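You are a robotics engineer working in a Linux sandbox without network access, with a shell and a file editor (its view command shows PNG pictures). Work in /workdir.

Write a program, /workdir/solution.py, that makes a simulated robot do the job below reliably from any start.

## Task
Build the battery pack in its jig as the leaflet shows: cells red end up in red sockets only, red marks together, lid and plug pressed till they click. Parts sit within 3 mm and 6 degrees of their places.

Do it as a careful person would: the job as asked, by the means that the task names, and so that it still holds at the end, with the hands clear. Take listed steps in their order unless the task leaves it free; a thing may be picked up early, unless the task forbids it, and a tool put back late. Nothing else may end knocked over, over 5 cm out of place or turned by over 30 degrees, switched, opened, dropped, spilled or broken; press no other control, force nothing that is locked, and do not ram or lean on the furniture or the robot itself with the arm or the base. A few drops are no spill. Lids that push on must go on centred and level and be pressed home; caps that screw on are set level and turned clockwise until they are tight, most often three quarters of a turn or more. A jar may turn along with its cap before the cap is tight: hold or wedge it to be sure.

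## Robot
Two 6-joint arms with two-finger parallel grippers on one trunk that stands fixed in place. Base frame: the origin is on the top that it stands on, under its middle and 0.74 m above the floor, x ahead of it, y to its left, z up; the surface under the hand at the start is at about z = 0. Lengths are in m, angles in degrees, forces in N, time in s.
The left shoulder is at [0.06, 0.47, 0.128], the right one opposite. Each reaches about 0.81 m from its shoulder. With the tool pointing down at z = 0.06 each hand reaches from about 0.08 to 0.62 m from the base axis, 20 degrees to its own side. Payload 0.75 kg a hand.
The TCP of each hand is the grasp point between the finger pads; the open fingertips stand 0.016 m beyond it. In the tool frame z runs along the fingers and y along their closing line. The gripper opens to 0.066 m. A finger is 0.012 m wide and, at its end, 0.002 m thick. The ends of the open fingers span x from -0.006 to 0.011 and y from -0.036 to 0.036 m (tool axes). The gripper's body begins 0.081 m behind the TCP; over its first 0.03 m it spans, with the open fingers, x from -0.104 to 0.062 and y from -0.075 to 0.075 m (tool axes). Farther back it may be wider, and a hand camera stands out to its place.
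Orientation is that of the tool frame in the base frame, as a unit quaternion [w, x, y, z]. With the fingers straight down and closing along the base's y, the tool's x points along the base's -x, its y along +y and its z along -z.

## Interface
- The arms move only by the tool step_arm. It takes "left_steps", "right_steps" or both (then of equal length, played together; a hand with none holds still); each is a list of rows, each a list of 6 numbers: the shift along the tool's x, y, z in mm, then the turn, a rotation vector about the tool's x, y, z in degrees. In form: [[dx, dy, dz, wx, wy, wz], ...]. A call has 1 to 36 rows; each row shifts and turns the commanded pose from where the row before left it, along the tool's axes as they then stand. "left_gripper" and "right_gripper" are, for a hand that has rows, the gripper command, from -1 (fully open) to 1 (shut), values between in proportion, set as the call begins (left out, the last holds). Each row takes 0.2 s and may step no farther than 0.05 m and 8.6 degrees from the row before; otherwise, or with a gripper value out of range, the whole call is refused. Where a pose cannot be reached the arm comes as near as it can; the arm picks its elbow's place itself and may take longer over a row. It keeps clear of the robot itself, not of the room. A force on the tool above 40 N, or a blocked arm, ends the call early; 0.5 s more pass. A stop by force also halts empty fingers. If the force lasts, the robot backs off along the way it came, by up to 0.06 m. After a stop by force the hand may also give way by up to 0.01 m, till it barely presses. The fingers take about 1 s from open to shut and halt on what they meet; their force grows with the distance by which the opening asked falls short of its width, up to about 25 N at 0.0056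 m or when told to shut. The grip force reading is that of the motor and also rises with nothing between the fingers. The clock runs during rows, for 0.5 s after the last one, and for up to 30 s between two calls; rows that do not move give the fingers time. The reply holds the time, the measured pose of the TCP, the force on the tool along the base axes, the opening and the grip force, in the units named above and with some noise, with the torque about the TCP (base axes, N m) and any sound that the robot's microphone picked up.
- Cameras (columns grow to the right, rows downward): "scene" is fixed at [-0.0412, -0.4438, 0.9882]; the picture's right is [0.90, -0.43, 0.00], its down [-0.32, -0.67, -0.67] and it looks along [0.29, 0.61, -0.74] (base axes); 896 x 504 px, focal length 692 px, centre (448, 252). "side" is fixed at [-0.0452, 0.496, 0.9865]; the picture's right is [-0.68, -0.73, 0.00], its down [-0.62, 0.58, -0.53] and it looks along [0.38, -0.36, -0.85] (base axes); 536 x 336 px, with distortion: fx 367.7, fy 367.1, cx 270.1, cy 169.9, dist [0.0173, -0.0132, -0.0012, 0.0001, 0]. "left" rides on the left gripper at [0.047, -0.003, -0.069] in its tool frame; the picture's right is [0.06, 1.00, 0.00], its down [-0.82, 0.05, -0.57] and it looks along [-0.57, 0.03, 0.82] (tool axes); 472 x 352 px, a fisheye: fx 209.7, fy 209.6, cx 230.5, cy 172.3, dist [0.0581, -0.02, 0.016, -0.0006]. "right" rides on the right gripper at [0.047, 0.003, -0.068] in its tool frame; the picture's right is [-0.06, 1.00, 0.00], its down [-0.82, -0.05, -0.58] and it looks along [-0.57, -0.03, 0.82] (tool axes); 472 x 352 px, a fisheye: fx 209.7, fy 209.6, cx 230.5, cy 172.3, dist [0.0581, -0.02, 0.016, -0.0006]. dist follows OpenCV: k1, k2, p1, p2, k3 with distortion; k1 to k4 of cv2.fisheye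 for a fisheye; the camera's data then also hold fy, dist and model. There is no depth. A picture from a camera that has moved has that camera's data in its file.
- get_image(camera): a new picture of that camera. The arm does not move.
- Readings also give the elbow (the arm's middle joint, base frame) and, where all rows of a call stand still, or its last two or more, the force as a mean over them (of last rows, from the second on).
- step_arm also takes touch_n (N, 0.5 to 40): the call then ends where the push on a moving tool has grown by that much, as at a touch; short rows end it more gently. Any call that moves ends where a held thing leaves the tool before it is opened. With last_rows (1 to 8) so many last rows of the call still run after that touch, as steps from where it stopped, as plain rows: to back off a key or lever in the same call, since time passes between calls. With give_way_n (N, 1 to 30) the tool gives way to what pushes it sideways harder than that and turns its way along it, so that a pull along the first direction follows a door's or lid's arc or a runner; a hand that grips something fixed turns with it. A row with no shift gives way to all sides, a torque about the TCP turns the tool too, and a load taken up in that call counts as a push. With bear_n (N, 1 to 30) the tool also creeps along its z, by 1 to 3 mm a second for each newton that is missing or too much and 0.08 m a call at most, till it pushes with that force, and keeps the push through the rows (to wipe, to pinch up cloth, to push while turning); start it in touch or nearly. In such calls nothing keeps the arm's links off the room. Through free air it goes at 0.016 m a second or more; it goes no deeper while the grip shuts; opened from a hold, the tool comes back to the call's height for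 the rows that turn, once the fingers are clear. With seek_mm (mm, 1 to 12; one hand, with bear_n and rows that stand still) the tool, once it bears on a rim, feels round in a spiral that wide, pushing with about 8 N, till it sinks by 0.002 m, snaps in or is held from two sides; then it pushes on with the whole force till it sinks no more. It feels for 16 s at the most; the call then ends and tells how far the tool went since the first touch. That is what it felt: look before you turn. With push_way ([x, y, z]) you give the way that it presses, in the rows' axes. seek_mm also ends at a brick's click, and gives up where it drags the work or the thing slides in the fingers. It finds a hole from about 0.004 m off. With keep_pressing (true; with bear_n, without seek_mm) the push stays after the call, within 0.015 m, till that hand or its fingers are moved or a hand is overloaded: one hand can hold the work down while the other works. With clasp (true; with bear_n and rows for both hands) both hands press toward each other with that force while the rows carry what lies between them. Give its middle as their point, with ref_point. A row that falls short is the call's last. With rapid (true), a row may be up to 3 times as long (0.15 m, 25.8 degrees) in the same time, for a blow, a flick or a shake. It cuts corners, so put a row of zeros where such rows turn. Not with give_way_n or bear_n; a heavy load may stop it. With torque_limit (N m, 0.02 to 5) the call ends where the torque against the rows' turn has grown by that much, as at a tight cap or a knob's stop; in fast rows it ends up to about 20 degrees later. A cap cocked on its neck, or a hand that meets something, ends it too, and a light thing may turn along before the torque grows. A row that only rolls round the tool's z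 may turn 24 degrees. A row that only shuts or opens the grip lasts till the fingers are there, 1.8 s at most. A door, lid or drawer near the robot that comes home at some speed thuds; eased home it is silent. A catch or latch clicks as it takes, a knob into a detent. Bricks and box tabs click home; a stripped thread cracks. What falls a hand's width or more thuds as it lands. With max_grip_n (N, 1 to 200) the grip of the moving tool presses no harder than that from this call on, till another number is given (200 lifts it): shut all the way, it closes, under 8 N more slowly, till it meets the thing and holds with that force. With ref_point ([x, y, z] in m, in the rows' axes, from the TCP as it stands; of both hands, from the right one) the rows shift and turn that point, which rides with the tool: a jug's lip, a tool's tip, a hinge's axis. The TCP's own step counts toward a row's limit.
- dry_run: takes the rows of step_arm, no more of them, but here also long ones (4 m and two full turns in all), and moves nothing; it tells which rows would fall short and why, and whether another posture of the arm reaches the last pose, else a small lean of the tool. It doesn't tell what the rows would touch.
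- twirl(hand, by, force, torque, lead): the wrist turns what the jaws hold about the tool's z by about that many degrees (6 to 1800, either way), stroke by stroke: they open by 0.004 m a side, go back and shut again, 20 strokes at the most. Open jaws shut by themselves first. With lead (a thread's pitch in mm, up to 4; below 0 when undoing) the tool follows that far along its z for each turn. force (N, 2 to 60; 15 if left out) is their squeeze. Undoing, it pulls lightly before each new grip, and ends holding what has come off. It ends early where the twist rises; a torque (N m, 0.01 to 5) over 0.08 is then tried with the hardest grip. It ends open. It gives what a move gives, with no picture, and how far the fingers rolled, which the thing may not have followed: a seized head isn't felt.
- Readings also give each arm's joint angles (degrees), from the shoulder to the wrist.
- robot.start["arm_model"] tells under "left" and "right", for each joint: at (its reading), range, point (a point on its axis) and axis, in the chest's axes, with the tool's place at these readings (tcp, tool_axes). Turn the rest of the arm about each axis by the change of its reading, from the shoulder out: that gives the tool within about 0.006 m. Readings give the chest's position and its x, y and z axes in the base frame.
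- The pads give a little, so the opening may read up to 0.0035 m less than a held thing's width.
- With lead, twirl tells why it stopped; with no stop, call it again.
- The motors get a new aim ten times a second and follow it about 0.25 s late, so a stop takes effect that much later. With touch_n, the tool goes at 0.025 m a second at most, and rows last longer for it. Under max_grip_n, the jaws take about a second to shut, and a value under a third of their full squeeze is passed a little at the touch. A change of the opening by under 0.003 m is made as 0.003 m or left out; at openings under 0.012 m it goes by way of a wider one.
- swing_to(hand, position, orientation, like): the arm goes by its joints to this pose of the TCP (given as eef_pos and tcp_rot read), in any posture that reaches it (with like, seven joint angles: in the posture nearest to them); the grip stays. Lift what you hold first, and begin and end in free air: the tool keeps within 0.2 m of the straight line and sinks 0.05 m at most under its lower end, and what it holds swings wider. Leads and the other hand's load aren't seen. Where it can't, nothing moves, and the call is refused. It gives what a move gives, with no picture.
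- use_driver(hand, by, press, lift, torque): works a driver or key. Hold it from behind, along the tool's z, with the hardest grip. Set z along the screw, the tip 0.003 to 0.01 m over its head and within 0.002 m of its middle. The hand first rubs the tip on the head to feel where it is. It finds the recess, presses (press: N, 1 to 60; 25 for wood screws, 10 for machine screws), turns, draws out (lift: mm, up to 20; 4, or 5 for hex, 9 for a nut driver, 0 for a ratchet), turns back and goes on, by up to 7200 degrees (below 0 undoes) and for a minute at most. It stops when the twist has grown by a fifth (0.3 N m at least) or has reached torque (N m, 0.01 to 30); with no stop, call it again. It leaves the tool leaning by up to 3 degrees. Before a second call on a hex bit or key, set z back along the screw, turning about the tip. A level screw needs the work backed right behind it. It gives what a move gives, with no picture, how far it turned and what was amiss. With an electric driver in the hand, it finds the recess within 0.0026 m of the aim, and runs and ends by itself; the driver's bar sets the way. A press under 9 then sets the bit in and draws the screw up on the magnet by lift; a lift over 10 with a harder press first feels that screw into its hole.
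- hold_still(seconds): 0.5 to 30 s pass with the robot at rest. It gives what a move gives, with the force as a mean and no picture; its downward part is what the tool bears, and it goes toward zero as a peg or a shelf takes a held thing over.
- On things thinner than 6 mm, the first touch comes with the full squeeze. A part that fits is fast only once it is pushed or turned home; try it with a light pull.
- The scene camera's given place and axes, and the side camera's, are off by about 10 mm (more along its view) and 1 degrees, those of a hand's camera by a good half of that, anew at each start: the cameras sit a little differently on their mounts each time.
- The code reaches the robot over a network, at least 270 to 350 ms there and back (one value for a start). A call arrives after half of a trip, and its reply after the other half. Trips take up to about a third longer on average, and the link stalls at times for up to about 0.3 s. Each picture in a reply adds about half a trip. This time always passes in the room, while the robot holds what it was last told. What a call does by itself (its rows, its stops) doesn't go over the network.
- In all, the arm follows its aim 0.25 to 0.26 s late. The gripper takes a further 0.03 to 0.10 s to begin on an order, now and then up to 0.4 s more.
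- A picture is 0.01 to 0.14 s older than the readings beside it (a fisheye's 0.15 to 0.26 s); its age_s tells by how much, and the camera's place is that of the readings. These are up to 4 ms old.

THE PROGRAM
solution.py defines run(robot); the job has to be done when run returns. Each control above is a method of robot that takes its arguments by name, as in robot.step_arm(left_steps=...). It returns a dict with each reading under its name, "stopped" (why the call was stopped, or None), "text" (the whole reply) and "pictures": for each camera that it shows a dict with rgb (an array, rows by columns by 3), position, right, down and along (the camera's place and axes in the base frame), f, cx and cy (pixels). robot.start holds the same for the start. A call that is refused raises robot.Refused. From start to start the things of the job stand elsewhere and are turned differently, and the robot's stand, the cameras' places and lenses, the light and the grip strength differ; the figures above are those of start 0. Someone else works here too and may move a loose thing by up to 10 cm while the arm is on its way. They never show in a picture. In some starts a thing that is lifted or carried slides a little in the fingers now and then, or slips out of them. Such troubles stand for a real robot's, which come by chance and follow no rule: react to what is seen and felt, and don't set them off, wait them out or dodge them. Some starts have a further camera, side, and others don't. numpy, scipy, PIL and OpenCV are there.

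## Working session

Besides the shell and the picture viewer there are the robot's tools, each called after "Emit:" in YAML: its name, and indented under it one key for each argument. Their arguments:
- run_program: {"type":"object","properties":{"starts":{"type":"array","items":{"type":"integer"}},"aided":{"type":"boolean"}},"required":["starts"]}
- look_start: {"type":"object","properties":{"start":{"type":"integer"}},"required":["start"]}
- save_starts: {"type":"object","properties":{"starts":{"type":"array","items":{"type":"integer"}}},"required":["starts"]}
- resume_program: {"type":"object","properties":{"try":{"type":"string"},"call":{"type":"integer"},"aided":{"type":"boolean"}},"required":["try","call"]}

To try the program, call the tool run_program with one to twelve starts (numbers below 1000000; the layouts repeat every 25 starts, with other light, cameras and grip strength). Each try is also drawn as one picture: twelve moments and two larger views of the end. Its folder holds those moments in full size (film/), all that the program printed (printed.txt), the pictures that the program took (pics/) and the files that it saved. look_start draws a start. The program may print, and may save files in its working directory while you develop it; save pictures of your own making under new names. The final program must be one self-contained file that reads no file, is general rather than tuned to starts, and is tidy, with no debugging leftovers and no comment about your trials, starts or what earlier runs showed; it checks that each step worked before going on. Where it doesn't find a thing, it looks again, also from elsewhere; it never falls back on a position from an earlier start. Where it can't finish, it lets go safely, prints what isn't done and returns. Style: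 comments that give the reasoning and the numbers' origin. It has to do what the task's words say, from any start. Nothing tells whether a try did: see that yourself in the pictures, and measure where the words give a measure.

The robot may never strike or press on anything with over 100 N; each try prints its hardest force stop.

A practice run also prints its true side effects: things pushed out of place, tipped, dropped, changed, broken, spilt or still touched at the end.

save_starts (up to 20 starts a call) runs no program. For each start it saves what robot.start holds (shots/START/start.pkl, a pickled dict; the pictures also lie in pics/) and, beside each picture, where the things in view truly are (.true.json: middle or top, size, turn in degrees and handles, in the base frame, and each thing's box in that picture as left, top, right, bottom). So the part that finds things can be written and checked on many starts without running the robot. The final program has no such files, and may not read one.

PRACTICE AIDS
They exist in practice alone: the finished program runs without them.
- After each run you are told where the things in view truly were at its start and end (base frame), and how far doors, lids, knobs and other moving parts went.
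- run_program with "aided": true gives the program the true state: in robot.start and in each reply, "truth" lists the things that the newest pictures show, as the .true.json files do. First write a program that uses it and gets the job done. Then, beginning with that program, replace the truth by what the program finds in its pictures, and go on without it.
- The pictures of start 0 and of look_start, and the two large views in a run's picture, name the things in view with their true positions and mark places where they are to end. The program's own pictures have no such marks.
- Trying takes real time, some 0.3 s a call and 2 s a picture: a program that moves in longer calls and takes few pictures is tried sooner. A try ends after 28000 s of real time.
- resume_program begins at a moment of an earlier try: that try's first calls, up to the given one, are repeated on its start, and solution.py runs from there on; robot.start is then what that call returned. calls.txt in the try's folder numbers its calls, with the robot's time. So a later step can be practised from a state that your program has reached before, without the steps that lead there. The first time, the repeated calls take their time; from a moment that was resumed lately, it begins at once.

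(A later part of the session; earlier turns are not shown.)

Emit:
run_program:
  starts: [0,1,2,3,4,5]
  aided: true

```text
start 0: the program ran to its end; ended at 1121 s after 651 calls; force stops 0; side effects: none; picture: runs/016_start0/film.png
truly, at the start (base frame, m): pack base middle [0.215, 0.142, 0.043], turned 91.0 degrees; pack cell middle [0.186, 0.227, 0.035], turned -143.0 degrees; pack cell middle [0.229, 0.412, 0.04], turned -99.0 degrees; pack cell middle [0.264, 0.49, 0.035], turned 26.0 degrees; pack cell middle [0.273, 0.356, 0.04], turned -99.0 degrees; pack cell middle [0.449, 0.254, 0.035], turned -2.0 degrees; pack cell middle [0.332, 0.396, 0.04], turned -99.0 degrees; pack casing middle [0.44, 0.064, 0.035], turned -172.0 degrees; contact lid middle [0.487, -0.027, 0.01], turned 11.0 degrees; safety plug middle [0.449, 0.504, 0.007], turned 15.0 degrees; cell stand middle [0.277, 0.38, 0.011], turned -99.0 degrees; motor arm middle [0.387, -0.273, 0.018], turned -89.0 degrees; motor arm middle [0.458, -0.273, 0.018], turned -86.0 degrees; motor arm middle [0.315, -0.273, 0.018], turned -93.0 degrees; leaflet middle [0.679, -0.505, 0.133], turned -90.0 degrees; motor arm middle [0.252, -0.273, 0.018], turned -88.0 degrees
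truly, at the end (base frame, m): pack base middle [0.366, 0.217, 0.058], turned -90.0 degrees; pack cell middle [0.354, 0.242, 0.058], turned -169.0 degrees; pack cell middle [0.378, 0.192, 0.058], turned -34.0 degrees; pack cell middle [0.354, 0.192, 0.058], turned -48.0 degrees; pack cell middle [0.379, 0.242, 0.058], turned -115.0 degrees; pack cell middle [0.379, 0.216, 0.058], turned 33.0 degrees; pack cell middle [0.354, 0.217, 0.058], turned -125.0 degrees; pack casing middle [0.366, 0.217, 0.058], turned 90.0 degrees; contact lid middle [0.366, 0.217, 0.105], turned -90.0 degrees; safety plug middle [0.366, 0.231, 0.123], turned 90.0 degrees; speed controller middle [0.275, -0.14, 0.005], turned -82.0 degrees; flight controller middle [0.355, -0.14, 0.005], turned -104.0 degrees; motor arm middle [0.387, -0.273, 0.018], turned -89.0 degrees; motor arm middle [0.458, -0.273, 0.018], turned -86.0 degrees; motor arm middle [0.315, -0.273, 0.018], turned -93.0 degrees; flight camera middle [0.425, -0.141, 0.013], turned -78.0 degrees
plug: the plug is not where it was
plug: no plug is to be seen
plug: no plug is to be seen
plug: no plug is to be seen
Stopped: the plug could not be put in. Not done: plug.

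start 1: the program ran to its end; ended at 761 s after 480 calls; force stops 0; side effects: none; picture: runs/016_start1/film.png
truly, at the start (base frame, m): pack base middle [0.287, 0.058, 0.043], turned 165.0 degrees; pack cell middle [0.221, 0.216, 0.035], turned -165.0 degrees; pack cell middle [0.257, 0.431, 0.04], turned -97.0 degrees; pack cell middle [0.308, 0.425, 0.04], turned -97.0 degrees; pack cell middle [0.303, 0.377, 0.04], turned -97.0 degrees; pack cell middle [0.423, 0.256, 0.035], turned 118.0 degrees; pack cell middle [0.36, 0.419, 0.04], turned -97.0 degrees; pack casing middle [0.153, 0.135, 0.035], turned 0.0 degrees; contact lid middle [0.399, -0.062, 0.01], turned 3.0 degrees; safety plug middle [0.471, 0.38, 0.01], turned -149.0 degrees; leaflet middle [0.629, -0.505, 0.133], turned -90.0 degrees; motor arm middle [0.408, -0.273, 0.018], turned -86.0 degrees; motor arm middle [0.337, -0.273, 0.018], turned -89.0 degrees; cell stand middle [0.306, 0.401, 0.011], turned -97.0 degrees; motor arm middle [0.265, -0.273, 0.018], turned -93.0 degrees; plug stand middle [0.439, 0.367, 0.007], turned -100.0 degrees
truly, at the end (base frame, m): pack base middle [0.31, 0.215, 0.051], turned -90.0 degrees; pack cell middle [0.298, 0.24, 0.051], turned 169.0 degrees; pack cell middle [0.298, 0.215, 0.051], turned -124.0 degrees; pack cell middle [0.298, 0.19, 0.051], turned -109.0 degrees; pack cell middle [0.322, 0.19, 0.051], turned 161.0 degrees; pack cell middle [0.322, 0.215, 0.051], turned 146.0 degrees; pack cell middle [0.322, 0.24, 0.051], turned -125.0 degrees; pack casing middle [0.31, 0.215, 0.051], turned -90.0 degrees; contact lid middle [0.31, 0.215, 0.097], turned -90.0 degrees; safety plug middle [0.31, 0.227, 0.113],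 turned -88.0 degrees; leaflet middle [0.629, -0.505, 0.133], turned -90.0 degrees; motor arm middle [0.408, -0.273, 0.018], turned -86.0 degrees; motor arm middle [0.337, -0.273, 0.018], turned -89.0 degrees; cell stand middle [0.305, 0.401, 0.011], turned -97.0 degrees; motor arm middle [0.265, -0.273, 0.018], turned -93.0 degrees; plug stand middle [0.439, 0.366, 0.007], turned -101.0 degrees
The battery pack is built.

start 2: the program ran to its end; ended at 520 s after 312 calls; force stops 0; side effects: cp cell3 is still touched; picture: runs/016_start2/film.png
truly, at the start (base frame, m): pack base middle [0.256, 0.06, 0.043], turned 160.0 degrees; pack cell middle [0.173, 0.225, 0.035], turned 0.0 degrees; pack cell middle [0.298, 0.414, 0.04], turned -90.0 degrees; pack cell middle [0.458, 0.461, 0.035], turned -119.0 degrees; pack cell middle [0.35, 0.366, 0.04], turned -90.0 degrees; pack cell middle [0.514, 0.25, 0.035], turned -168.0 degrees; pack cell middle [0.402, 0.414, 0.04], turned -90.0 degrees; pack casing middle [0.485, -0.018, 0.035], turned 13.0 degrees; contact lid middle [0.37, 0.028, 0.01], turned -87.0 degrees; safety plug middle [0.496, 0.325, 0.007], turned 179.0 degrees; cell stand middle [0.35, 0.39, 0.011], turned -90.0 degrees; motor arm middle [0.387, -0.273, 0.018], turned -89.0 degrees; motor arm middle [0.458, -0.273, 0.018], turned -86.0 degrees; motor arm middle [0.315, -0.273, 0.018], turned -93.0 degrees; leaflet middle [0.679, -0.505, 0.133], turned -90.0 degrees; motor arm middle [0.252, -0.273, 0.018], turned -88.0 degrees
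truly, at the end (base frame, m): pack base middle [0.356, 0.219, 0.058], turned -90.0 degrees; pack cell middle [0.173, 0.225, 0.035], turned 0.0 degrees; pack cell middle [0.344, 0.219, 0.057], turned -124.0 degrees; pack cell middle [0.368, 0.219, 0.059], turned -124.0 degrees; pack cell middle [0.363, 0.249, 0.071], turned -124.0 degrees; pack cell middle [0.343, 0.244, 0.055], turned 130.0 degrees; pack cell middle [0.402, 0.414, 0.04], turned -90.0 degrees; pack casing middle [0.485, -0.018, 0.035], turned 13.0 degrees; contact lid middle [0.37, 0.028, 0.01], turned -87.0 degrees; safety plug middle [0.496, 0.325, 0.007], turned 179.0 degrees; cell stand middle [0.35, 0.39, 0.011], turned -90.0 degrees; plug stand middle [0.485, 0.375, 0.007], turned -90.0 degrees; motor arm middle [0.387, -0.273, 0.018], turned -89.0 degrees; motor arm middle [0.458, -0.273, 0.018], turned -86.0 degrees; motor arm middle [0.315, -0.273, 0.018], turned -93.0 degrees; leaflet middle [0.679, -0.505, 0.133], turned -90.0 degrees
cell 4: the held thing left the tool
cell 4: the held thing left the tool
CRASH

start 3: the program ran to its end; ended at 1118 s after 720 calls; force stops 0; side effects: none; picture: runs/016_start3/film.png
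truly, at the start (base frame, m): pack base middle [0.214, -0.005, 0.043], turned -43.0 degrees; pack cell middle [0.199, 0.321, 0.035], turned -73.0 degrees; pack cell middle [0.275, 0.416, 0.04], turned -92.0 degrees; pack cell middle [0.327, 0.414, 0.04], turned -92.0 degrees; pack cell middle [0.325, 0.366, 0.04], turned -92.0 degrees; pack cell middle [0.511, 0.32, 0.035], turned -102.0 degrees; pack cell middle [0.379, 0.412, 0.04], turned -92.0 degrees; pack casing middle [0.227, 0.179, 0.035], turned 86.0 degrees; contact lid middle [0.461, 0.018, 0.01], turned 132.0 degrees; safety plug middle [0.505, 0.478, 0.007], turned 74.0 degrees; motor arm middle [0.387, -0.273, 0.018], turned -89.0 degrees; cell stand middle [0.326, 0.39, 0.011], turned -92.0 degrees; motor arm middle [0.458, -0.273, 0.018], turned -86.0 degrees; motor arm middle [0.315, -0.273, 0.018], turned -93.0 degrees; leaflet middle [0.679, -0.505, 0.133], turned -90.0 degrees; motor arm middle [0.252, -0.273, 0.018], turned -88.0 degrees
truly, at the end (base frame, m): pack base middle [0.371, 0.219, 0.058], turned -91.0 degrees; pack cell middle [0.383, 0.218, 0.058], turned -35.0 degrees; pack cell middle [0.359, 0.219, 0.058], turned -124.0 degrees; pack cell middle [0.359, 0.194, 0.058], turned -106.0 degrees; pack cell middle [0.383, 0.194, 0.058], turned 160.0 degrees; pack cell middle [0.36, 0.244, 0.058], turned -169.0 degrees; pack cell middle [0.383, 0.243, 0.058], turned 11.0 degrees; pack casing middle [0.371, 0.219, 0.058], turned 89.0 degrees; contact lid middle [0.371, 0.218, 0.105], turned -91.0 degrees; safety plug middle [0.371, 0.23, 0.123], turned 90.0 degrees; speed controller middle [0.275, -0.14, 0.005], turned -82.0 degrees; flight controller middle [0.355, -0.14, 0.005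], turned -104.0 degrees; motor arm middle [0.387, -0.273, 0.018], turned -89.0 degrees; motor arm middle [0.458, -0.273, 0.018], turned -86.0 degrees; motor arm middle [0.315, -0.273, 0.018], turned -93.0 degrees; flight camera middle [0.425, -0.141, 0.013], turned -78.0 degrees
base: the base is not where it was
casing: the held thing left the tool
plug: no plug is to be seen
plug: no plug is to be seen
plug: no plug is to be seen
plug: no plug is to be seen
Stopped: the plug could not be put in. Not done: plug.

start 4: the program ran to its end; ended at 497 s after 321 calls; force stops 0; side effects: cp cell3 is still touched; picture: runs/016_start4/film.png
truly, at the start (base frame, m): pack base middle [0.206, 0.12, 0.043], turned 89.0 degrees; pack cell middle [0.171, 0.292, 0.035], turned 180.0 degrees; pack cell middle [0.288, 0.388, 0.04], turned -72.0 degrees; pack cell middle [0.337, 0.405, 0.04], turned -72.0 degrees; pack cell middle [0.352, 0.359, 0.04], turned -72.0 degrees; pack cell middle [0.476, 0.272, 0.035], turned 157.0 degrees; pack cell middle [0.386, 0.421, 0.04], turned -72.0 degrees; pack casing middle [0.5, -0.004, 0.035], turned 86.0 degrees; contact lid middle [0.384, -0.038, 0.01], turned 53.0 degrees; safety plug middle [0.492, 0.494, 0.007], turned 87.0 degrees; cell stand middle [0.344, 0.382, 0.011], turned -72.0 degrees; motor arm middle [0.387, -0.273, 0.018], turned -89.0 degrees; motor arm middle [0.458, -0.273, 0.018], turned -86.0 degrees; motor arm middle [0.315, -0.273, 0.018], turned -93.0 degrees; plug stand middle [0.485, 0.375, 0.007], turned -90.0 degrees; leaflet middle [0.679, -0.505, 0.133], turned -90.0 degrees
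truly, at the end (base frame, m): pack base middle [0.359, 0.215, 0.051], turned -90.0 degrees; pack cell middle [0.372, 0.215, 0.051], turned -122.0 degrees; pack cell middle [0.347, 0.215, 0.051], turned -101.0 degrees; pack cell middle [0.347, 0.191, 0.051], turned -115.0 degrees; pack cell middle [0.371, 0.19, 0.074], turned -131.0 degrees; pack cell middle [0.348, 0.241, 0.051], turned 99.0 degrees; pack cell middle [0.371, 0.24, 0.051], turned -101.0 degrees; pack casing middle [0.5, -0.004, 0.035], turned 86.0 degrees; contact lid middle [0.384, -0.038, 0.01], turned 53.0 degrees; safety plug middle [0.492, 0.494, 0.007], turned 87.0 degrees; cell stand middle [0.344, 0.382, 0.011], turned -72.0 degrees; plug stand middle [0.485, 0.375, 0.007], turned -90.0 degrees; motor arm middle [0.387, -0.273, 0.018], turned -89.0 degrees; motor arm middle [0.458, -0.273, 0.018], turned -86.0 degrees; motor arm middle [0.315, -0.273, 0.018], turned -93.0 degrees; leaflet middle [0.679, 0.215, 0.133], turned -90.0 degrees
CRASH

start 5: the program ran to its end; ended at 855 s after 514 calls; force stops 0; side effects: none; picture: runs/016_start5/film.png
truly, at the start (base frame, m): pack base middle [0.146, 0.098, 0.043], turned -53.0 degrees; pack cell middle [0.258, 0.182, 0.035], turned 70.0 degrees; pack cell middle [0.274, 0.387, 0.04], turned -83.0 degrees; pack cell middle [0.255, 0.486, 0.035], turned 128.0 degrees; pack cell middle [0.331, 0.346, 0.04], turned -83.0 degrees; pack cell middle [0.455, 0.257, 0.035], turned 68.0 degrees; pack cell middle [0.377, 0.4, 0.04], turned -83.0 degrees; pack casing middle [0.488, 0.09, 0.035], turned 30.0 degrees; contact lid middle [0.274, 0.027, 0.01], turned -73.0 degrees; safety plug middle [0.517, 0.427,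 0.007], turned -140.0 degrees; motor arm middle [0.387, -0.273, 0.018], turned -89.0 degrees; motor arm middle [0.458, -0.273, 0.018], turned -86.0 degrees; motor arm middle [0.315, -0.273, 0.018], turned -93.0 degrees; leaflet middle [0.679, -0.505, 0.133], turned -90.0 degrees; motor arm middle [0.252, -0.273, 0.018], turned -88.0 degrees; cell stand middle [0.328, 0.37, 0.011], turned -83.0 degrees
truly, at the end (base frame, m): pack base middle [0.36, 0.215, 0.051], turned -90.0 degrees; pack cell middle [0.348, 0.189, 0.051], turned 37.0 degrees; pack cell middle [0.373, 0.19, 0.051], turned -23.0 degrees; pack cell middle [0.348, 0.24, 0.051], turned 19.0 degrees; pack cell middle [0.373, 0.24, 0.051], turned -85.0 degrees; pack cell middle [0.373, 0.215, 0.051], turned 102.0 degrees; pack cell middle [0.348, 0.215, 0.051], turned -123.0 degrees; pack casing middle [0.36, 0.214, 0.051], turned -90.0 degrees; contact lid middle [0.36, 0.215, 0.097], turned -90.0 degrees; safety plug middle [0.36, 0.227, 0.114], turned 90.0 degrees; motor arm middle [0.387, -0.273, 0.018], turned -89.0 degrees; cell stand middle [0.328, 0.37, 0.011], turned -83.0 degrees; motor arm middle [0.458, -0.273, 0.018], turned -86.0 degrees; motor arm middle [0.315, -0.273, 0.018], turned -93.0 degrees; leaflet middle [0.679, -0.505, 0.133], turned -90.0 degrees; motor arm middle [0.252, -0.273, 0.018], turned -88.0 degrees
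The battery pack is built.
```

```bash
cd /workdir && python dev/summ.py 016
```

```text
start0 FAILED base:1 c1:1 c2:1 c3:1 c4:1 c5:1 c6:1 casing:1 lid:1(Fli) plug:2s!!<the plug is not where it was>!<no plug is to be seen>!<no plug is to be seen>!<no plug is to be seen>!<the plug could not be put in. Not done: plug.> ['END t 1120.0 cpu 28']
start1 BUILT base:1 c1:1 c2:1 c3:1 c4:1 c5:1 c6:1 casing:1 lid:1(Fli) plug:1s ['END t 760.8 cpu 20']
start2 FAILED base:1 c1:1 c2:1 c3:1 c4:0<the held thing left the tool>!<the held thing left the tool>!CRASH ['END t 519.2 cpu 19']
start3 FAILED base:1<the base is not where it was>! c1:1 c2:1 c3:1 c4:1 c5:1 c6:1 casing:1<the held thing left the tool>! lid:2 plug:2s(Fpl)!!<no plug is to be seen>!<no plug is to be seen>!<no plug is to be seen>!<no plug is to be seen>!<the plug could not be put in. Not done: plug.> ['END t 1117.1 cpu 34']
start4 FAILED base:1 c1:1 c2:1 c3:1 c4:1 c5:1 c6:0CRASH ['END t 495.3 cpu 15']
start5 BUILT base:1 c1:1 c2:1 c3:1 c4:2 c5:1 c6:1 casing:1(Fca) lid:1 plug:1s ['END t 854.2 cpu 21']
```

```bash
cd /workdir && wc -l src/*.py tails/*.py && ls runs | tail -20
```

```text
  129 src/a_geom.py
  179 src/b_arm.py
  282 src/c_view.py
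   32 src/d_parts.py
  225 src/e_find.py
  137 src/f_plan.py
  457 src/g_job.py
   39 tails/collect.py
   18 tails/creep.py
   54 tails/dbg.py
   55 tails/ins1.py
   14 tails/settle.py
   12 tails/stops.py
 1633 total
009_start19
009_start2
009_start39
009_start5
009_start6
009_start7
009_start9
010_start2
010_start9
011_start9
012_start7
013_start7
014_start7
015_start7
016_start0
016_start1
016_start2
016_start3
016_start4
016_start5
```

```bash
cd /workdir && cat src/g_job.py
```

```text
# ---------------------------------------------------------------- the job

class Trouble(Exception):
    """A step didn't work out; it may be tried again after a new look."""


# Waist angle, distance from the shoulder's axis and pitch of nine views that cover the mat.
SCAN = [(-5, 0.2, -12), (-5, 0.33, -5), (-15, 0.44, 0), (-38, 0.5, 10), (-40, 0.37, 0), (-45, 0.22, -12),
        (-72, 0.24, -10), (-72, 0.38, 0), (-62, 0.5, 10)]
# Yaw, pitch and roll of views of the jig that tell the joints' offsets from the camera's.
JIG_VIEWS = [(-90, 0, 0), (-135, 10, 0), (-45, -10, 20), (0, 20, 0), (45, 0, -15), (90, 0, 0)]
SEAT_VIEWS = [(-90, 0, 0), (-20, 0, 0)]


def looking_at(point, R, distance):
    """The tool pose that shows the point in the picture's upper half, clear of the fingers."""
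    return pose(R, point - R @ apply(MOUNT, np.array([0, -0.4, 0.917]) * distance))


class Step:
    """One part to put in: its possible seats in its host's frame, and two heights above the seat
    in mm: where it can first catch on a rim, and where it is let go. press is (point, opening)."""

    def __init__(self, label, name, shape, seats, rim, let_go, red_up=True, press=None):
        self.label, self.name, self.shape, self.seats = label, name, shape, seats
        self.rim, self.let_go, self.red_up, self.press = rim, let_go, red_up, press


def seats_at(x, y, z, step, turned=np.eye(4)):
    return [flat(x * MM, y * MM, z * MM, yaw) @ turned for yaw in turns(step)]


JIG_FLOOR = 8
STEPS = [
    Step("base", "base", BASE, seats_at(0, 0, JIG_FLOOR, 360), 8.5, 0),
    # A cell is let go 10 mm deep in its socket, with the fingers still above its neighbours.
    *[Step(f"cell {k + 1}", "cell", CELL, seats_at(x, y, 43, 15, np.eye(4) if red else UPSIDE_DOWN), 22, 12.5, red)
      for k, (x, y, red) in enumerate(SOCKETS)],
    Step("casing", "casing", CASING, seats_at(0, 0, 8, 180), 22, 0),
    # The lid is pressed in its middle, astride the plug's socket.
    Step("lid", "lid", LID, seats_at(0, 0, 78, 360), 7.5, 0, press=((0, 0, 91), 26)),
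    Step("plug", "plug", PLUG, seats_at(LID_SOCKET_X, 0, 105.6, 180), 7.3, 0, press=((LID_SOCKET_X, 0, 120.4), 0)),
]


class Job:
    def __init__(self, robot):
        self.arm = Arm(robot)
        self.fixed = [Thing("foot", ARM_FOOT, pose(p=SHOULDER * [1, 1, 0])),
                      Thing("pole", CAMERA_POLE, pose(p=X * 0.035))]
        self.things, self.wanted = [], dict(WANTED)
        self.table = self.jig = self.pack = self.held = self.in_hand = self.gripped = self.grasp = None

    # ------------------------------------------------------------ looking

    def look(self):
        view = View(self.arm.snap(), self.arm)
        if self.held:
            self.held.T = self.arm.tool @ self.in_hand
        return view

    def views_from(self, poses):
        views = []
        for T in filter(reachable, poses):
            self.travel(T)
            views.append(self.look())
        return views

    def scan(self):
        return self.views_from([pose(hand(waist * DEG, pitch * DEG),
                                     SHOULDER * [1, 1, 0] + rot(Z * waist * DEG) @ (radius, 0, 0.2))
                                for waist, radius, pitch in SCAN])

    def calibrate(self):
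        """Find the jig, and by it the arm's and the camera's errors. Returns the views taken."""
        def sight(view, T, doubt, reaches):
            fit = track(JIG, T, [view], doubt, reaches=reaches)
            fit.T = inv(view.camera) @ fit.T
            return [(view.q, fit)] if fit.quality > 0.55 and fit.count > 150 else []

        def hunt(view):
            score, x, y, yaw = Chart([view], self.table, (0.12, 0.05), (0.55, 0.4)).search(
                THE_JIG.pattern, THE_JIG.yaws, 1, 0.05)[0]
            T = flat(x, y, 0, yaw)
            return sight(view, T, spread(15, 15, 4, 6), (12, 8, 5, 3, 2, 2)) if score > 0.55 else []

        def solve(sightings):
            if len(sightings) < 3:
                raise Trouble("the jig was not found")
            q, fit = max(sightings, key=lambda s: s[1].quality * s[1].count)
            T = self.arm.true(q) @ self.arm.mount @ fit.T
            jig = calibrate(self.arm, sightings, fingers, flat(*T[:2, 3], 0, heading(T)))[0]
            for view in views:
                view.update()
            return jig

        views = self.scan()
        self.table, fingers = table_colour(views), fit_fingers(views)
        self.arm.mount = inv(fingers.T)
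        for view in views:
            view.update()
        sightings = sum(map(hunt, views), [])
        if not sightings:
            raise Trouble("the jig was not found")
        q, fit = max(sightings, key=lambda s: s[1].quality * s[1].count)
        middle = (self.arm.true(q) @ self.arm.mount @ fit.T)[:3, 3] * [1, 1, 0]
        near = self.views_from([looking_at(middle, hand(*np.array(angles) * DEG), 0.235) for angles in JIG_VIEWS])
        views += near
        jig = solve(sightings + sum(map(hunt, near), []))
        jig = solve(sum((sight(view, jig, spread(3, 3, 1, 1), (5, 3, 2, 2)) for view in views), []))
        self.jig = Thing("jig", JIG, jig)
        self.things = [self.jig]
        return views

    def survey(self, views):
        """Find all that is not yet in the jig anew."""
        chart = Chart(views, self.table, *BENCH)
        if len(self.fixed) == 2:
            score, x, y, yaw = chart.search(LEAFLET_PATTERN, np.arange(-12, 13) * DEG, 1, 0.05)[0]
            self.fixed.append(Thing("leaflet", LEAFLET, flat(x, y, 0, yaw) @ LEAFLET_LEAN))
        self.things = [self.jig] + ([self.pack] if self.pack else [])
        for name, count in self.wanted.items():
            if count:
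                self.things += detect(chart, name, count, self.things)

    def fit(self, thing, views, doubt, reaches, but=None):
        """Track a thing in the views; doubt is given in the table's axes."""
        axes = thing.T[:3, :3].T ** 2
        doubt = np.sqrt(np.r_[axes @ doubt[:3] ** 2, axes @ doubt[3:] ** 2])
        return track(thing.shape, thing.T, views, doubt, neighbours(self.things, thing.T, but or thing), reaches)

    def refit(self, thing, views, doubt, reaches=(8, 5, 3, 2, 2)):
        """Correct a thing's pose, and say whether it is there."""
        fit = self.fit(thing, views, doubt, reaches)
        if fit.quality > 0.42:
            thing.T = fit.T
        return fit.quality > 0.42

    @property
    def host(self):
        return self.pack or self.jig

    def refit_host(self, views):
        """Jig and pack stand level at a known height, which one camera could only guess at."""
        self.host.T = flat(*self.host.T[:2, 3], JIG_FLOOR * MM * bool(self.pack), heading(self.host.T))
        loose = self.held is not None and self.held.name == "plug"  # seen from the side and close by
        return self.refit(self.host, views, spread(1, 1, 0.5, 0.7) if loose else spread(1, 0.1, 0.1, 0.7), (5, 3, 2, 2))

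    def check_grip(self):
        """See how the thing sits in the fingers now: it may have slid. Returns the view."""
        view = self.look()
        if not -5 < self.arm.opening / MM - self.grasp.width < 2:
            raise Trouble(f"the {self.held.name} is not in the fingers")
        self.held.T = self.arm.tool @ self.gripped
        fit = self.fit(self.held, [view], spread(1, 0.3, 1.5, 1.5), (5, 3, 2, 2))
        stayed = fit
        wide = self.fit(self.held, [view], spread(4, 4, 6, 6), (16, 10, 6, 4, 2, 2))
        if wide.quality > fit.quality + 0.12:
            fit = wide
        if fit.quality < 0.45:
            # It can only turn about the line between the pads.
            hinge = self.arm.tool @ pose(p=PINCH)
            turned = [hinge @ pose(rot(Y * a * DEG)) @ inv(hinge) @ self.held.T for a in range(-90, 91, 15) if a]
            fit = max([fit] + [self.fit(Thing(self.held.name, self.held.shape, T), [view], spread(4, 4, 8, 8),
                                        (16, 10, 6, 4, 2, 2), self.held) for T in turned], key=lambda f: f.quality)
        if fit.quality < 0.35:
            raise Trouble(f"the {self.held.name} is not seen in the fingers")
        self.held.T, self.in_hand = fit.T, inv(self.arm.tool) @ fit.T
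        if fit is not stayed:
            self.gripped = self.in_hand
        return view

    # ------------------------------------------------------------ moving about

    def obstacles(self, but=None):
        return [(t.shape, t.T) for t in self.fixed + self.things if t is not but]

    def carried(self, T):
        """The hand at this pose, and what it holds."""
        return [(hand_shape(FULL_OPENING), T)] + ([(self.held.shape, T @ self.in_hand)] if self.held else [])

    def lifted(self, T):
        floor = max([TRAVEL] + [highest(t.shape, t.T) + 0.012 for t in self.things if t is self.pack])
        return shifted(T, Z * max(0, floor - min(lowest(*part) for part in self.carried(T))))

    def expect(self, done):
        if not done:
            raise Trouble(self.arm.reply["stopped"].partition(": ")[2].partition(";")[0])

    def rise(self):
        goal = self.lifted(self.arm.tool)
        if goal[2, 3] > self.arm.tool[2, 3] + 3 * MM:
            self.expect(self.arm.line(goal))

    def travel(self, T):
        """Straight up, then over everything to T (or above it), pulling in where the leaflet is near."""
        self.rise()
        a, b = self.arm.q, self.arm.joints(self.lifted(T))

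        def path(share, pull):
            return self.lifted(self.arm.true(swept(a, b, share, pull)))

        def room(pull):
            return min(gap(*part, thing.shape, thing.T) for share in np.linspace(0.1, 0.9, 9)
                       for part in self.carried(path(share, pull)) for thing in self.fixed)

        pull = next((pull for pull in (0, 0.04, -0.04, 0.08, 0.12) if room(pull) > 0.012), 0)
        self.expect(self.arm.follow(lambda share: self.arm.joints(path(share, pull)), 0.04))

    # ------------------------------------------------------------ taking and putting

    def pick(self, thing, grasp):
        """Look from above and again from close by, since the thing may have been moved; then take it."""
        arm = self.arm
        self.travel(thing.T @ grasp.T)
        before = thing.T
        if not self.refit(thing, [self.look()], spread(4, 1, 1, 4)) or norm((thing.T - before)[:3, 3]) > 0.008:
            raise Trouble(f"the {thing.name} is not where it was")
        self.expect(arm.line(shifted(thing.T @ grasp.T, Z * 0.03)))
        if not self.refit(thing, [self.look()], spread(2, 0.7, 0.7, 2), (5, 3, 2, 2)):
            raise Trouble(f"the {thing.name} is not where it was")
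        if grasp.opening < FULL_OPENING:
            arm.grip(grasp.opening)
        goal = thing.T @ grasp.T
        arm.settle(shifted(goal, Z * 0.03), PINCH, close=0.8 * MM)
        if not arm.lower(goal):
            raise Trouble(f"a finger met something beside the {thing.name}")
        arm.grip(0)
        if not -5 < arm.opening / MM - grasp.width < 2:
            raise Trouble(f"the fingers did not close on the {thing.name}")
        # Closing has brought the thing to the middle between the fingers.
        self.in_hand = inv(arm.tool) @ thing.T
        self.in_hand = self.gripped = shifted(self.in_hand, -Y * apply(self.in_hand @ grasp.T, PINCH)[1])
        self.held, self.grasp = thing, grasp
        self.expect(arm.line(shifted(arm.tool, Z * 0.03), 0.008, touching=True))
        self.check_grip()

    def let_go(self):
        """Open no wider than the grasp needs, and only open fully once the fingers are clear."""
        arm, opening = self.arm, self.grasp.opening
        self.held.T = arm.tool @ self.in_hand
        self.held = None
        arm.grip(min(opening, 30) if self.grasp.width < 25 else opening)
        self.expect(arm.line(shifted(arm.tool, Z * 0.03), 0.01))
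        if opening < FULL_OPENING:
            arm.grip(FULL_OPENING)

    def set_down(self, grasps, later=()):
        """Put what is held on a free spot where it is easy to take, also with later things around."""
        thing, obstacles = self.held, self.obstacles(self.held)
        for T in resting_poses(thing):
            tool = T @ inv(self.in_hand)
            if reachable(tool) and all(gap(thing.shape, T, *obstacle, 0.02) >= 0.02 for obstacle in obstacles) \
                    and strain(tool, TRAVEL, self.grasp.opening, obstacles) < 3:
                firm = [grasp for grasp in grasps if grasp.firm and grasp.cost < 1]
                if best_grasp(Thing(thing.name, thing.shape, T), firm, obstacles + list(later))[1] < 2.5:
                    break
        else:
            raise Trouble(f"there is no room to set the {thing.name} down")
        self.travel(tool)
        self.check_grip()
        self.expect(self.arm.line(shifted(T, Z * 0.02) @ inv(self.in_hand)))
        self.arm.lower(shifted(T, -Z * 0.002) @ inv(self.in_hand))
        self.let_go()
        thing.T = flat(*thing.T[:2, 3], 0, 0) @ pose(T[:3, :3], Z * T[2, 3])

    def take(self, step):
        """Get a part for this step into a firm grasp; one that lies badly is moved first."""
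        grasps = grasps_of(step.name, step.red_up)
        for _ in range(3):
            # A standing cell keeps its way up; a lying one can go in either way.
            things = [t for t in self.things if t.name == step.name and t.T[2, 2] * (2 * step.red_up - 1) > -0.7]
            if not things:
                raise Trouble(f"no {step.name} is to be seen")
            grasp, cost, thing = min(((*best_grasp(t, grasps, self.obstacles(t)), t) for t in things),
                                     key=lambda choice: choice[1])
            if grasp is None:
                raise Trouble(f"the {step.name} lies where the hand can't get at it")
            self.pick(thing, grasp)
            if grasp.firm:
                return
            self.set_down(grasps)
        raise Trouble(f"the {step.name} could not be brought into reach")

    def choose_seat(self, step):
        """The seat that suits the hand best; best of all if the fingers could follow the part right down."""
        def cost(seat):
            tool, opening = self.host.T @ seat @ inv(self.in_hand), min(self.grasp.opening, round(self.grasp.width) + 9)
            obstacles = self.obstacles(self.held)
            return strain(shifted(tool, Z * step.let_go * MM), 0.04, opening, obstacles) + \
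                0.3 * min(10, strain(tool, 0.04, round(self.grasp.width), obstacles))

        least, seat = min(((cost(seat), seat) for seat in step.seats), key=lambda choice: choice[0])
        if least == np.inf:
            raise Trouble(f"the {step.name} can't be put in as it is held")
        return seat

    def over(self, seat, height):
        """The tool's pose that holds the part so many mm above its seat."""
        return shifted(self.host.T @ seat, Z * height * MM) @ inv(self.in_hand)

    def height(self, seat):
        return (self.arm.tool @ self.in_hand - self.host.T @ seat)[2, 3] / MM

    def line_up(self, T, close):
        """Settle at T so that the held part's lower end, which goes in first, is in its place."""
        part = T @ self.in_hand
        foot = np.r_[apply(part, self.held.shape.middle)[:2], lowest(self.held.shape, part)]
        self.arm.settle(T, apply(inv(T), foot), close)

    def insert(self, step):
        """Line the part up high above its seat and come straight down, past posts and cells."""
        arm = self.arm
        for _ in range(3):
            seat = self.choose_seat(step)
            self.travel(self.over(seat, step.rim))
            self.refit_host([self.check_grip()])
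            above = self.lifted(self.over(seat, step.rim))
            if norm(log6(inv(arm.tool) @ above)[3:]) > 5 * DEG:
                continue
            self.expect(arm.line(above))
            self.line_up(above, 0.8 * MM)
            if arm.lower(self.over(seat, step.rim + 3)) and self.feel_in(step, seat):
                self.things.remove(self.held)
                return self.let_go()
            self.expect(arm.line(shifted(arm.tool, Z * 0.015), 0.008, touching=True))
            self.check_grip()
        raise Trouble(f"the {step.name} did not go in")

    def feel_in(self, step, seat):
        """From just above the rim, get the part into its opening.

        The joints stick and slip by about 1 mm at the hand, which is all the play the parts have.
        So a miss is normal: lift and aim anew; if that doesn't help, feel round on the rim.
        """
        arm = self.arm
        latching = step.name == "plug"  # its catch is met 2 mm in, and it can't be left standing there
        for radius in (2, 3, 3, 4) if latching else (0, 0, 0, 3, 0, 4):
            self.refit_host([self.check_grip()])
            start = self.over(seat, step.rim + 3)
            if norm((start - arm.tool)[:2, 3]) > 4 * MM:
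                return False
            self.line_up(start, 0.5 * MM)
            arm.line(self.over(seat, step.rim - 6.5), 0.004, touching=True)
            depth = step.rim - self.height(seat)
            entered = depth > 5.5 or depth > 3.5 and arm.reply["left_ft_force"][2] < 7
            if radius and not entered and not arm.clicked:
                arm.seek(radius, 18 if latching else 9)
                entered = step.rim - self.height(seat) > 5
            if entered and not arm.clicked:
                rest = (self.height(seat) - (step.let_go or -3)) * MM
                arm.line(shifted(arm.tool, -Z * rest), 0.004, touching=True)
                self.check_grip()
            if arm.clicked or entered and self.height(seat) < step.let_go + 4:
                return True
            arm.line(shifted(arm.tool, Z * (step.rim + 3 - self.height(seat)) * MM), 0.004, touching=True)
        return False

    def inspect(self, step):
        """Whether the part is in its seat. One that is perched above it is returned, to be taken again."""
        top = self.host.T @ step.seats[0]
        middle = apply(top, step.shape.middle)
        views = self.views_from([looking_at(middle, hand(*np.array(angles) * DEG), 0.2) for angles in SEAT_VIEWS])
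        self.refit_host(views)
        seat = self.host.T @ step.seats[0]
        fit = max((self.fit(Thing(step.name, step.shape, shifted(seat, Z * up * MM)), views, spread(2, 4, 3, 3),
                            (8, 5, 3, 2, 2)) for up in (0, step.rim / 2, step.rim)), key=lambda f: f.quality)
        if fit.quality < 0.45:
            return False, None
        off = (fit.T - seat)[:3, 3] / MM
        seated = norm(off[:2]) < 3 and off[2] < step.rim / 2 and fit.T[:3, 2] @ seat[:3, 2] > np.cos(6 * DEG)
        return seated, Thing(step.name, step.shape, fit.T)

    def press(self, step):
        """Push down with the fingertips till it clicks. The arm gives 1 mm to 1.5 N, so 26 mm is 39 N."""
        arm, (point, opening) = self.arm, step.press
        if not arm.clicked:
            arm.grip(opening)
            touch = self.pack.T @ Grasp(np.add(point, Z * 3.5), 0, 0, 0, 0, 0).T
            self.travel(shifted(touch, Z * 0.012))
            self.expect(arm.line(shifted(touch, Z * 0.008)))
            arm.settle(shifted(touch, Z * 0.008), PINCH)
            for depth in range(2, 27, 4):
                aim = arm.joints(shifted(touch, -Z * depth * MM))
                if not arm.play([aim + arm.lag(aim, arm.way) + arm.bias] * 3) or arm.clicked:
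                    break
            arm.line(shifted(touch, Z * 0.03), 0.004, touching=True)
            arm.grip(FULL_OPENING)
        if not arm.clicked:
            raise Trouble(f"the {step.name} did not click")

    def recover(self, step):
        """Come clear after trouble; what is still held is set down, not dropped."""
        arm = self.arm
        if self.held and (arm.clicked or abs(arm.opening / MM - self.grasp.width) > 5):
            self.things.remove(self.held)
            self.held = None
        if self.held:
            self.set_down(grasps_of(step.name, step.red_up))
        else:
            arm.grip(min(FULL_OPENING, arm.opening / MM + 6))
            self.rise()
            arm.grip(FULL_OPENING)

    def mount(self, step):
        self.arm.clicked, part = False, None
        for _ in range(6):
            try:
                self.take(step)
                self.insert(step)
            except Trouble as trouble:
                print(f"{step.label}: {trouble}")
                self.recover(step)
            seated, part = self.inspect(step)
            if seated:
                break
            self.survey(self.scan())
            if part:
                self.things.append(part)
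        else:
            raise Trouble(f"the {step.label} could not be put in")
        if self.pack:
            self.pack.shape = self.pack.shape.joined(step.shape, step.seats[0])
        else:
            self.pack = Thing("pack", BASE, part.T)
            self.things.append(self.pack)
        self.wanted[step.name] -= 1
        if step.press:
            self.press(step)

    def clear_plug(self):
        """A plug that the finished pack would hem in is moved while there is still room."""
        finished = functools.reduce(lambda shape, step: shape.joined(step.shape, step.seats[0]), STEPS[1:], BASE)
        later = [(finished, self.jig.T @ STEPS[0].seats[0])]
        grasps = grasps_of("plug")
        for plug in [t for t in self.things if t.name == "plug"]:
            staying = [(t.shape, t.T) for t in self.fixed + self.things if t.name not in [s.name for s in STEPS]]
            if best_grasp(plug, grasps, staying + later)[1] > 8:
                grasp, cost = best_grasp(plug, grasps, self.obstacles(plug))
                if grasp:
                    self.pick(plug, grasp)
                    self.set_down(grasps, later)


def run(robot):
    job, left = Job(robot), [step.label for step in STEPS]
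    park_right_arm(robot)
    try:
        job.survey(job.calibrate())
        job.clear_plug()
        for step in STEPS:
            job.mount(step)
            left.remove(step.label)
        print("The battery pack is built.")
    except Trouble as trouble:
        print(f"Stopped: {trouble}. Not done: {', '.join(left)}.")
    job.rise()
```

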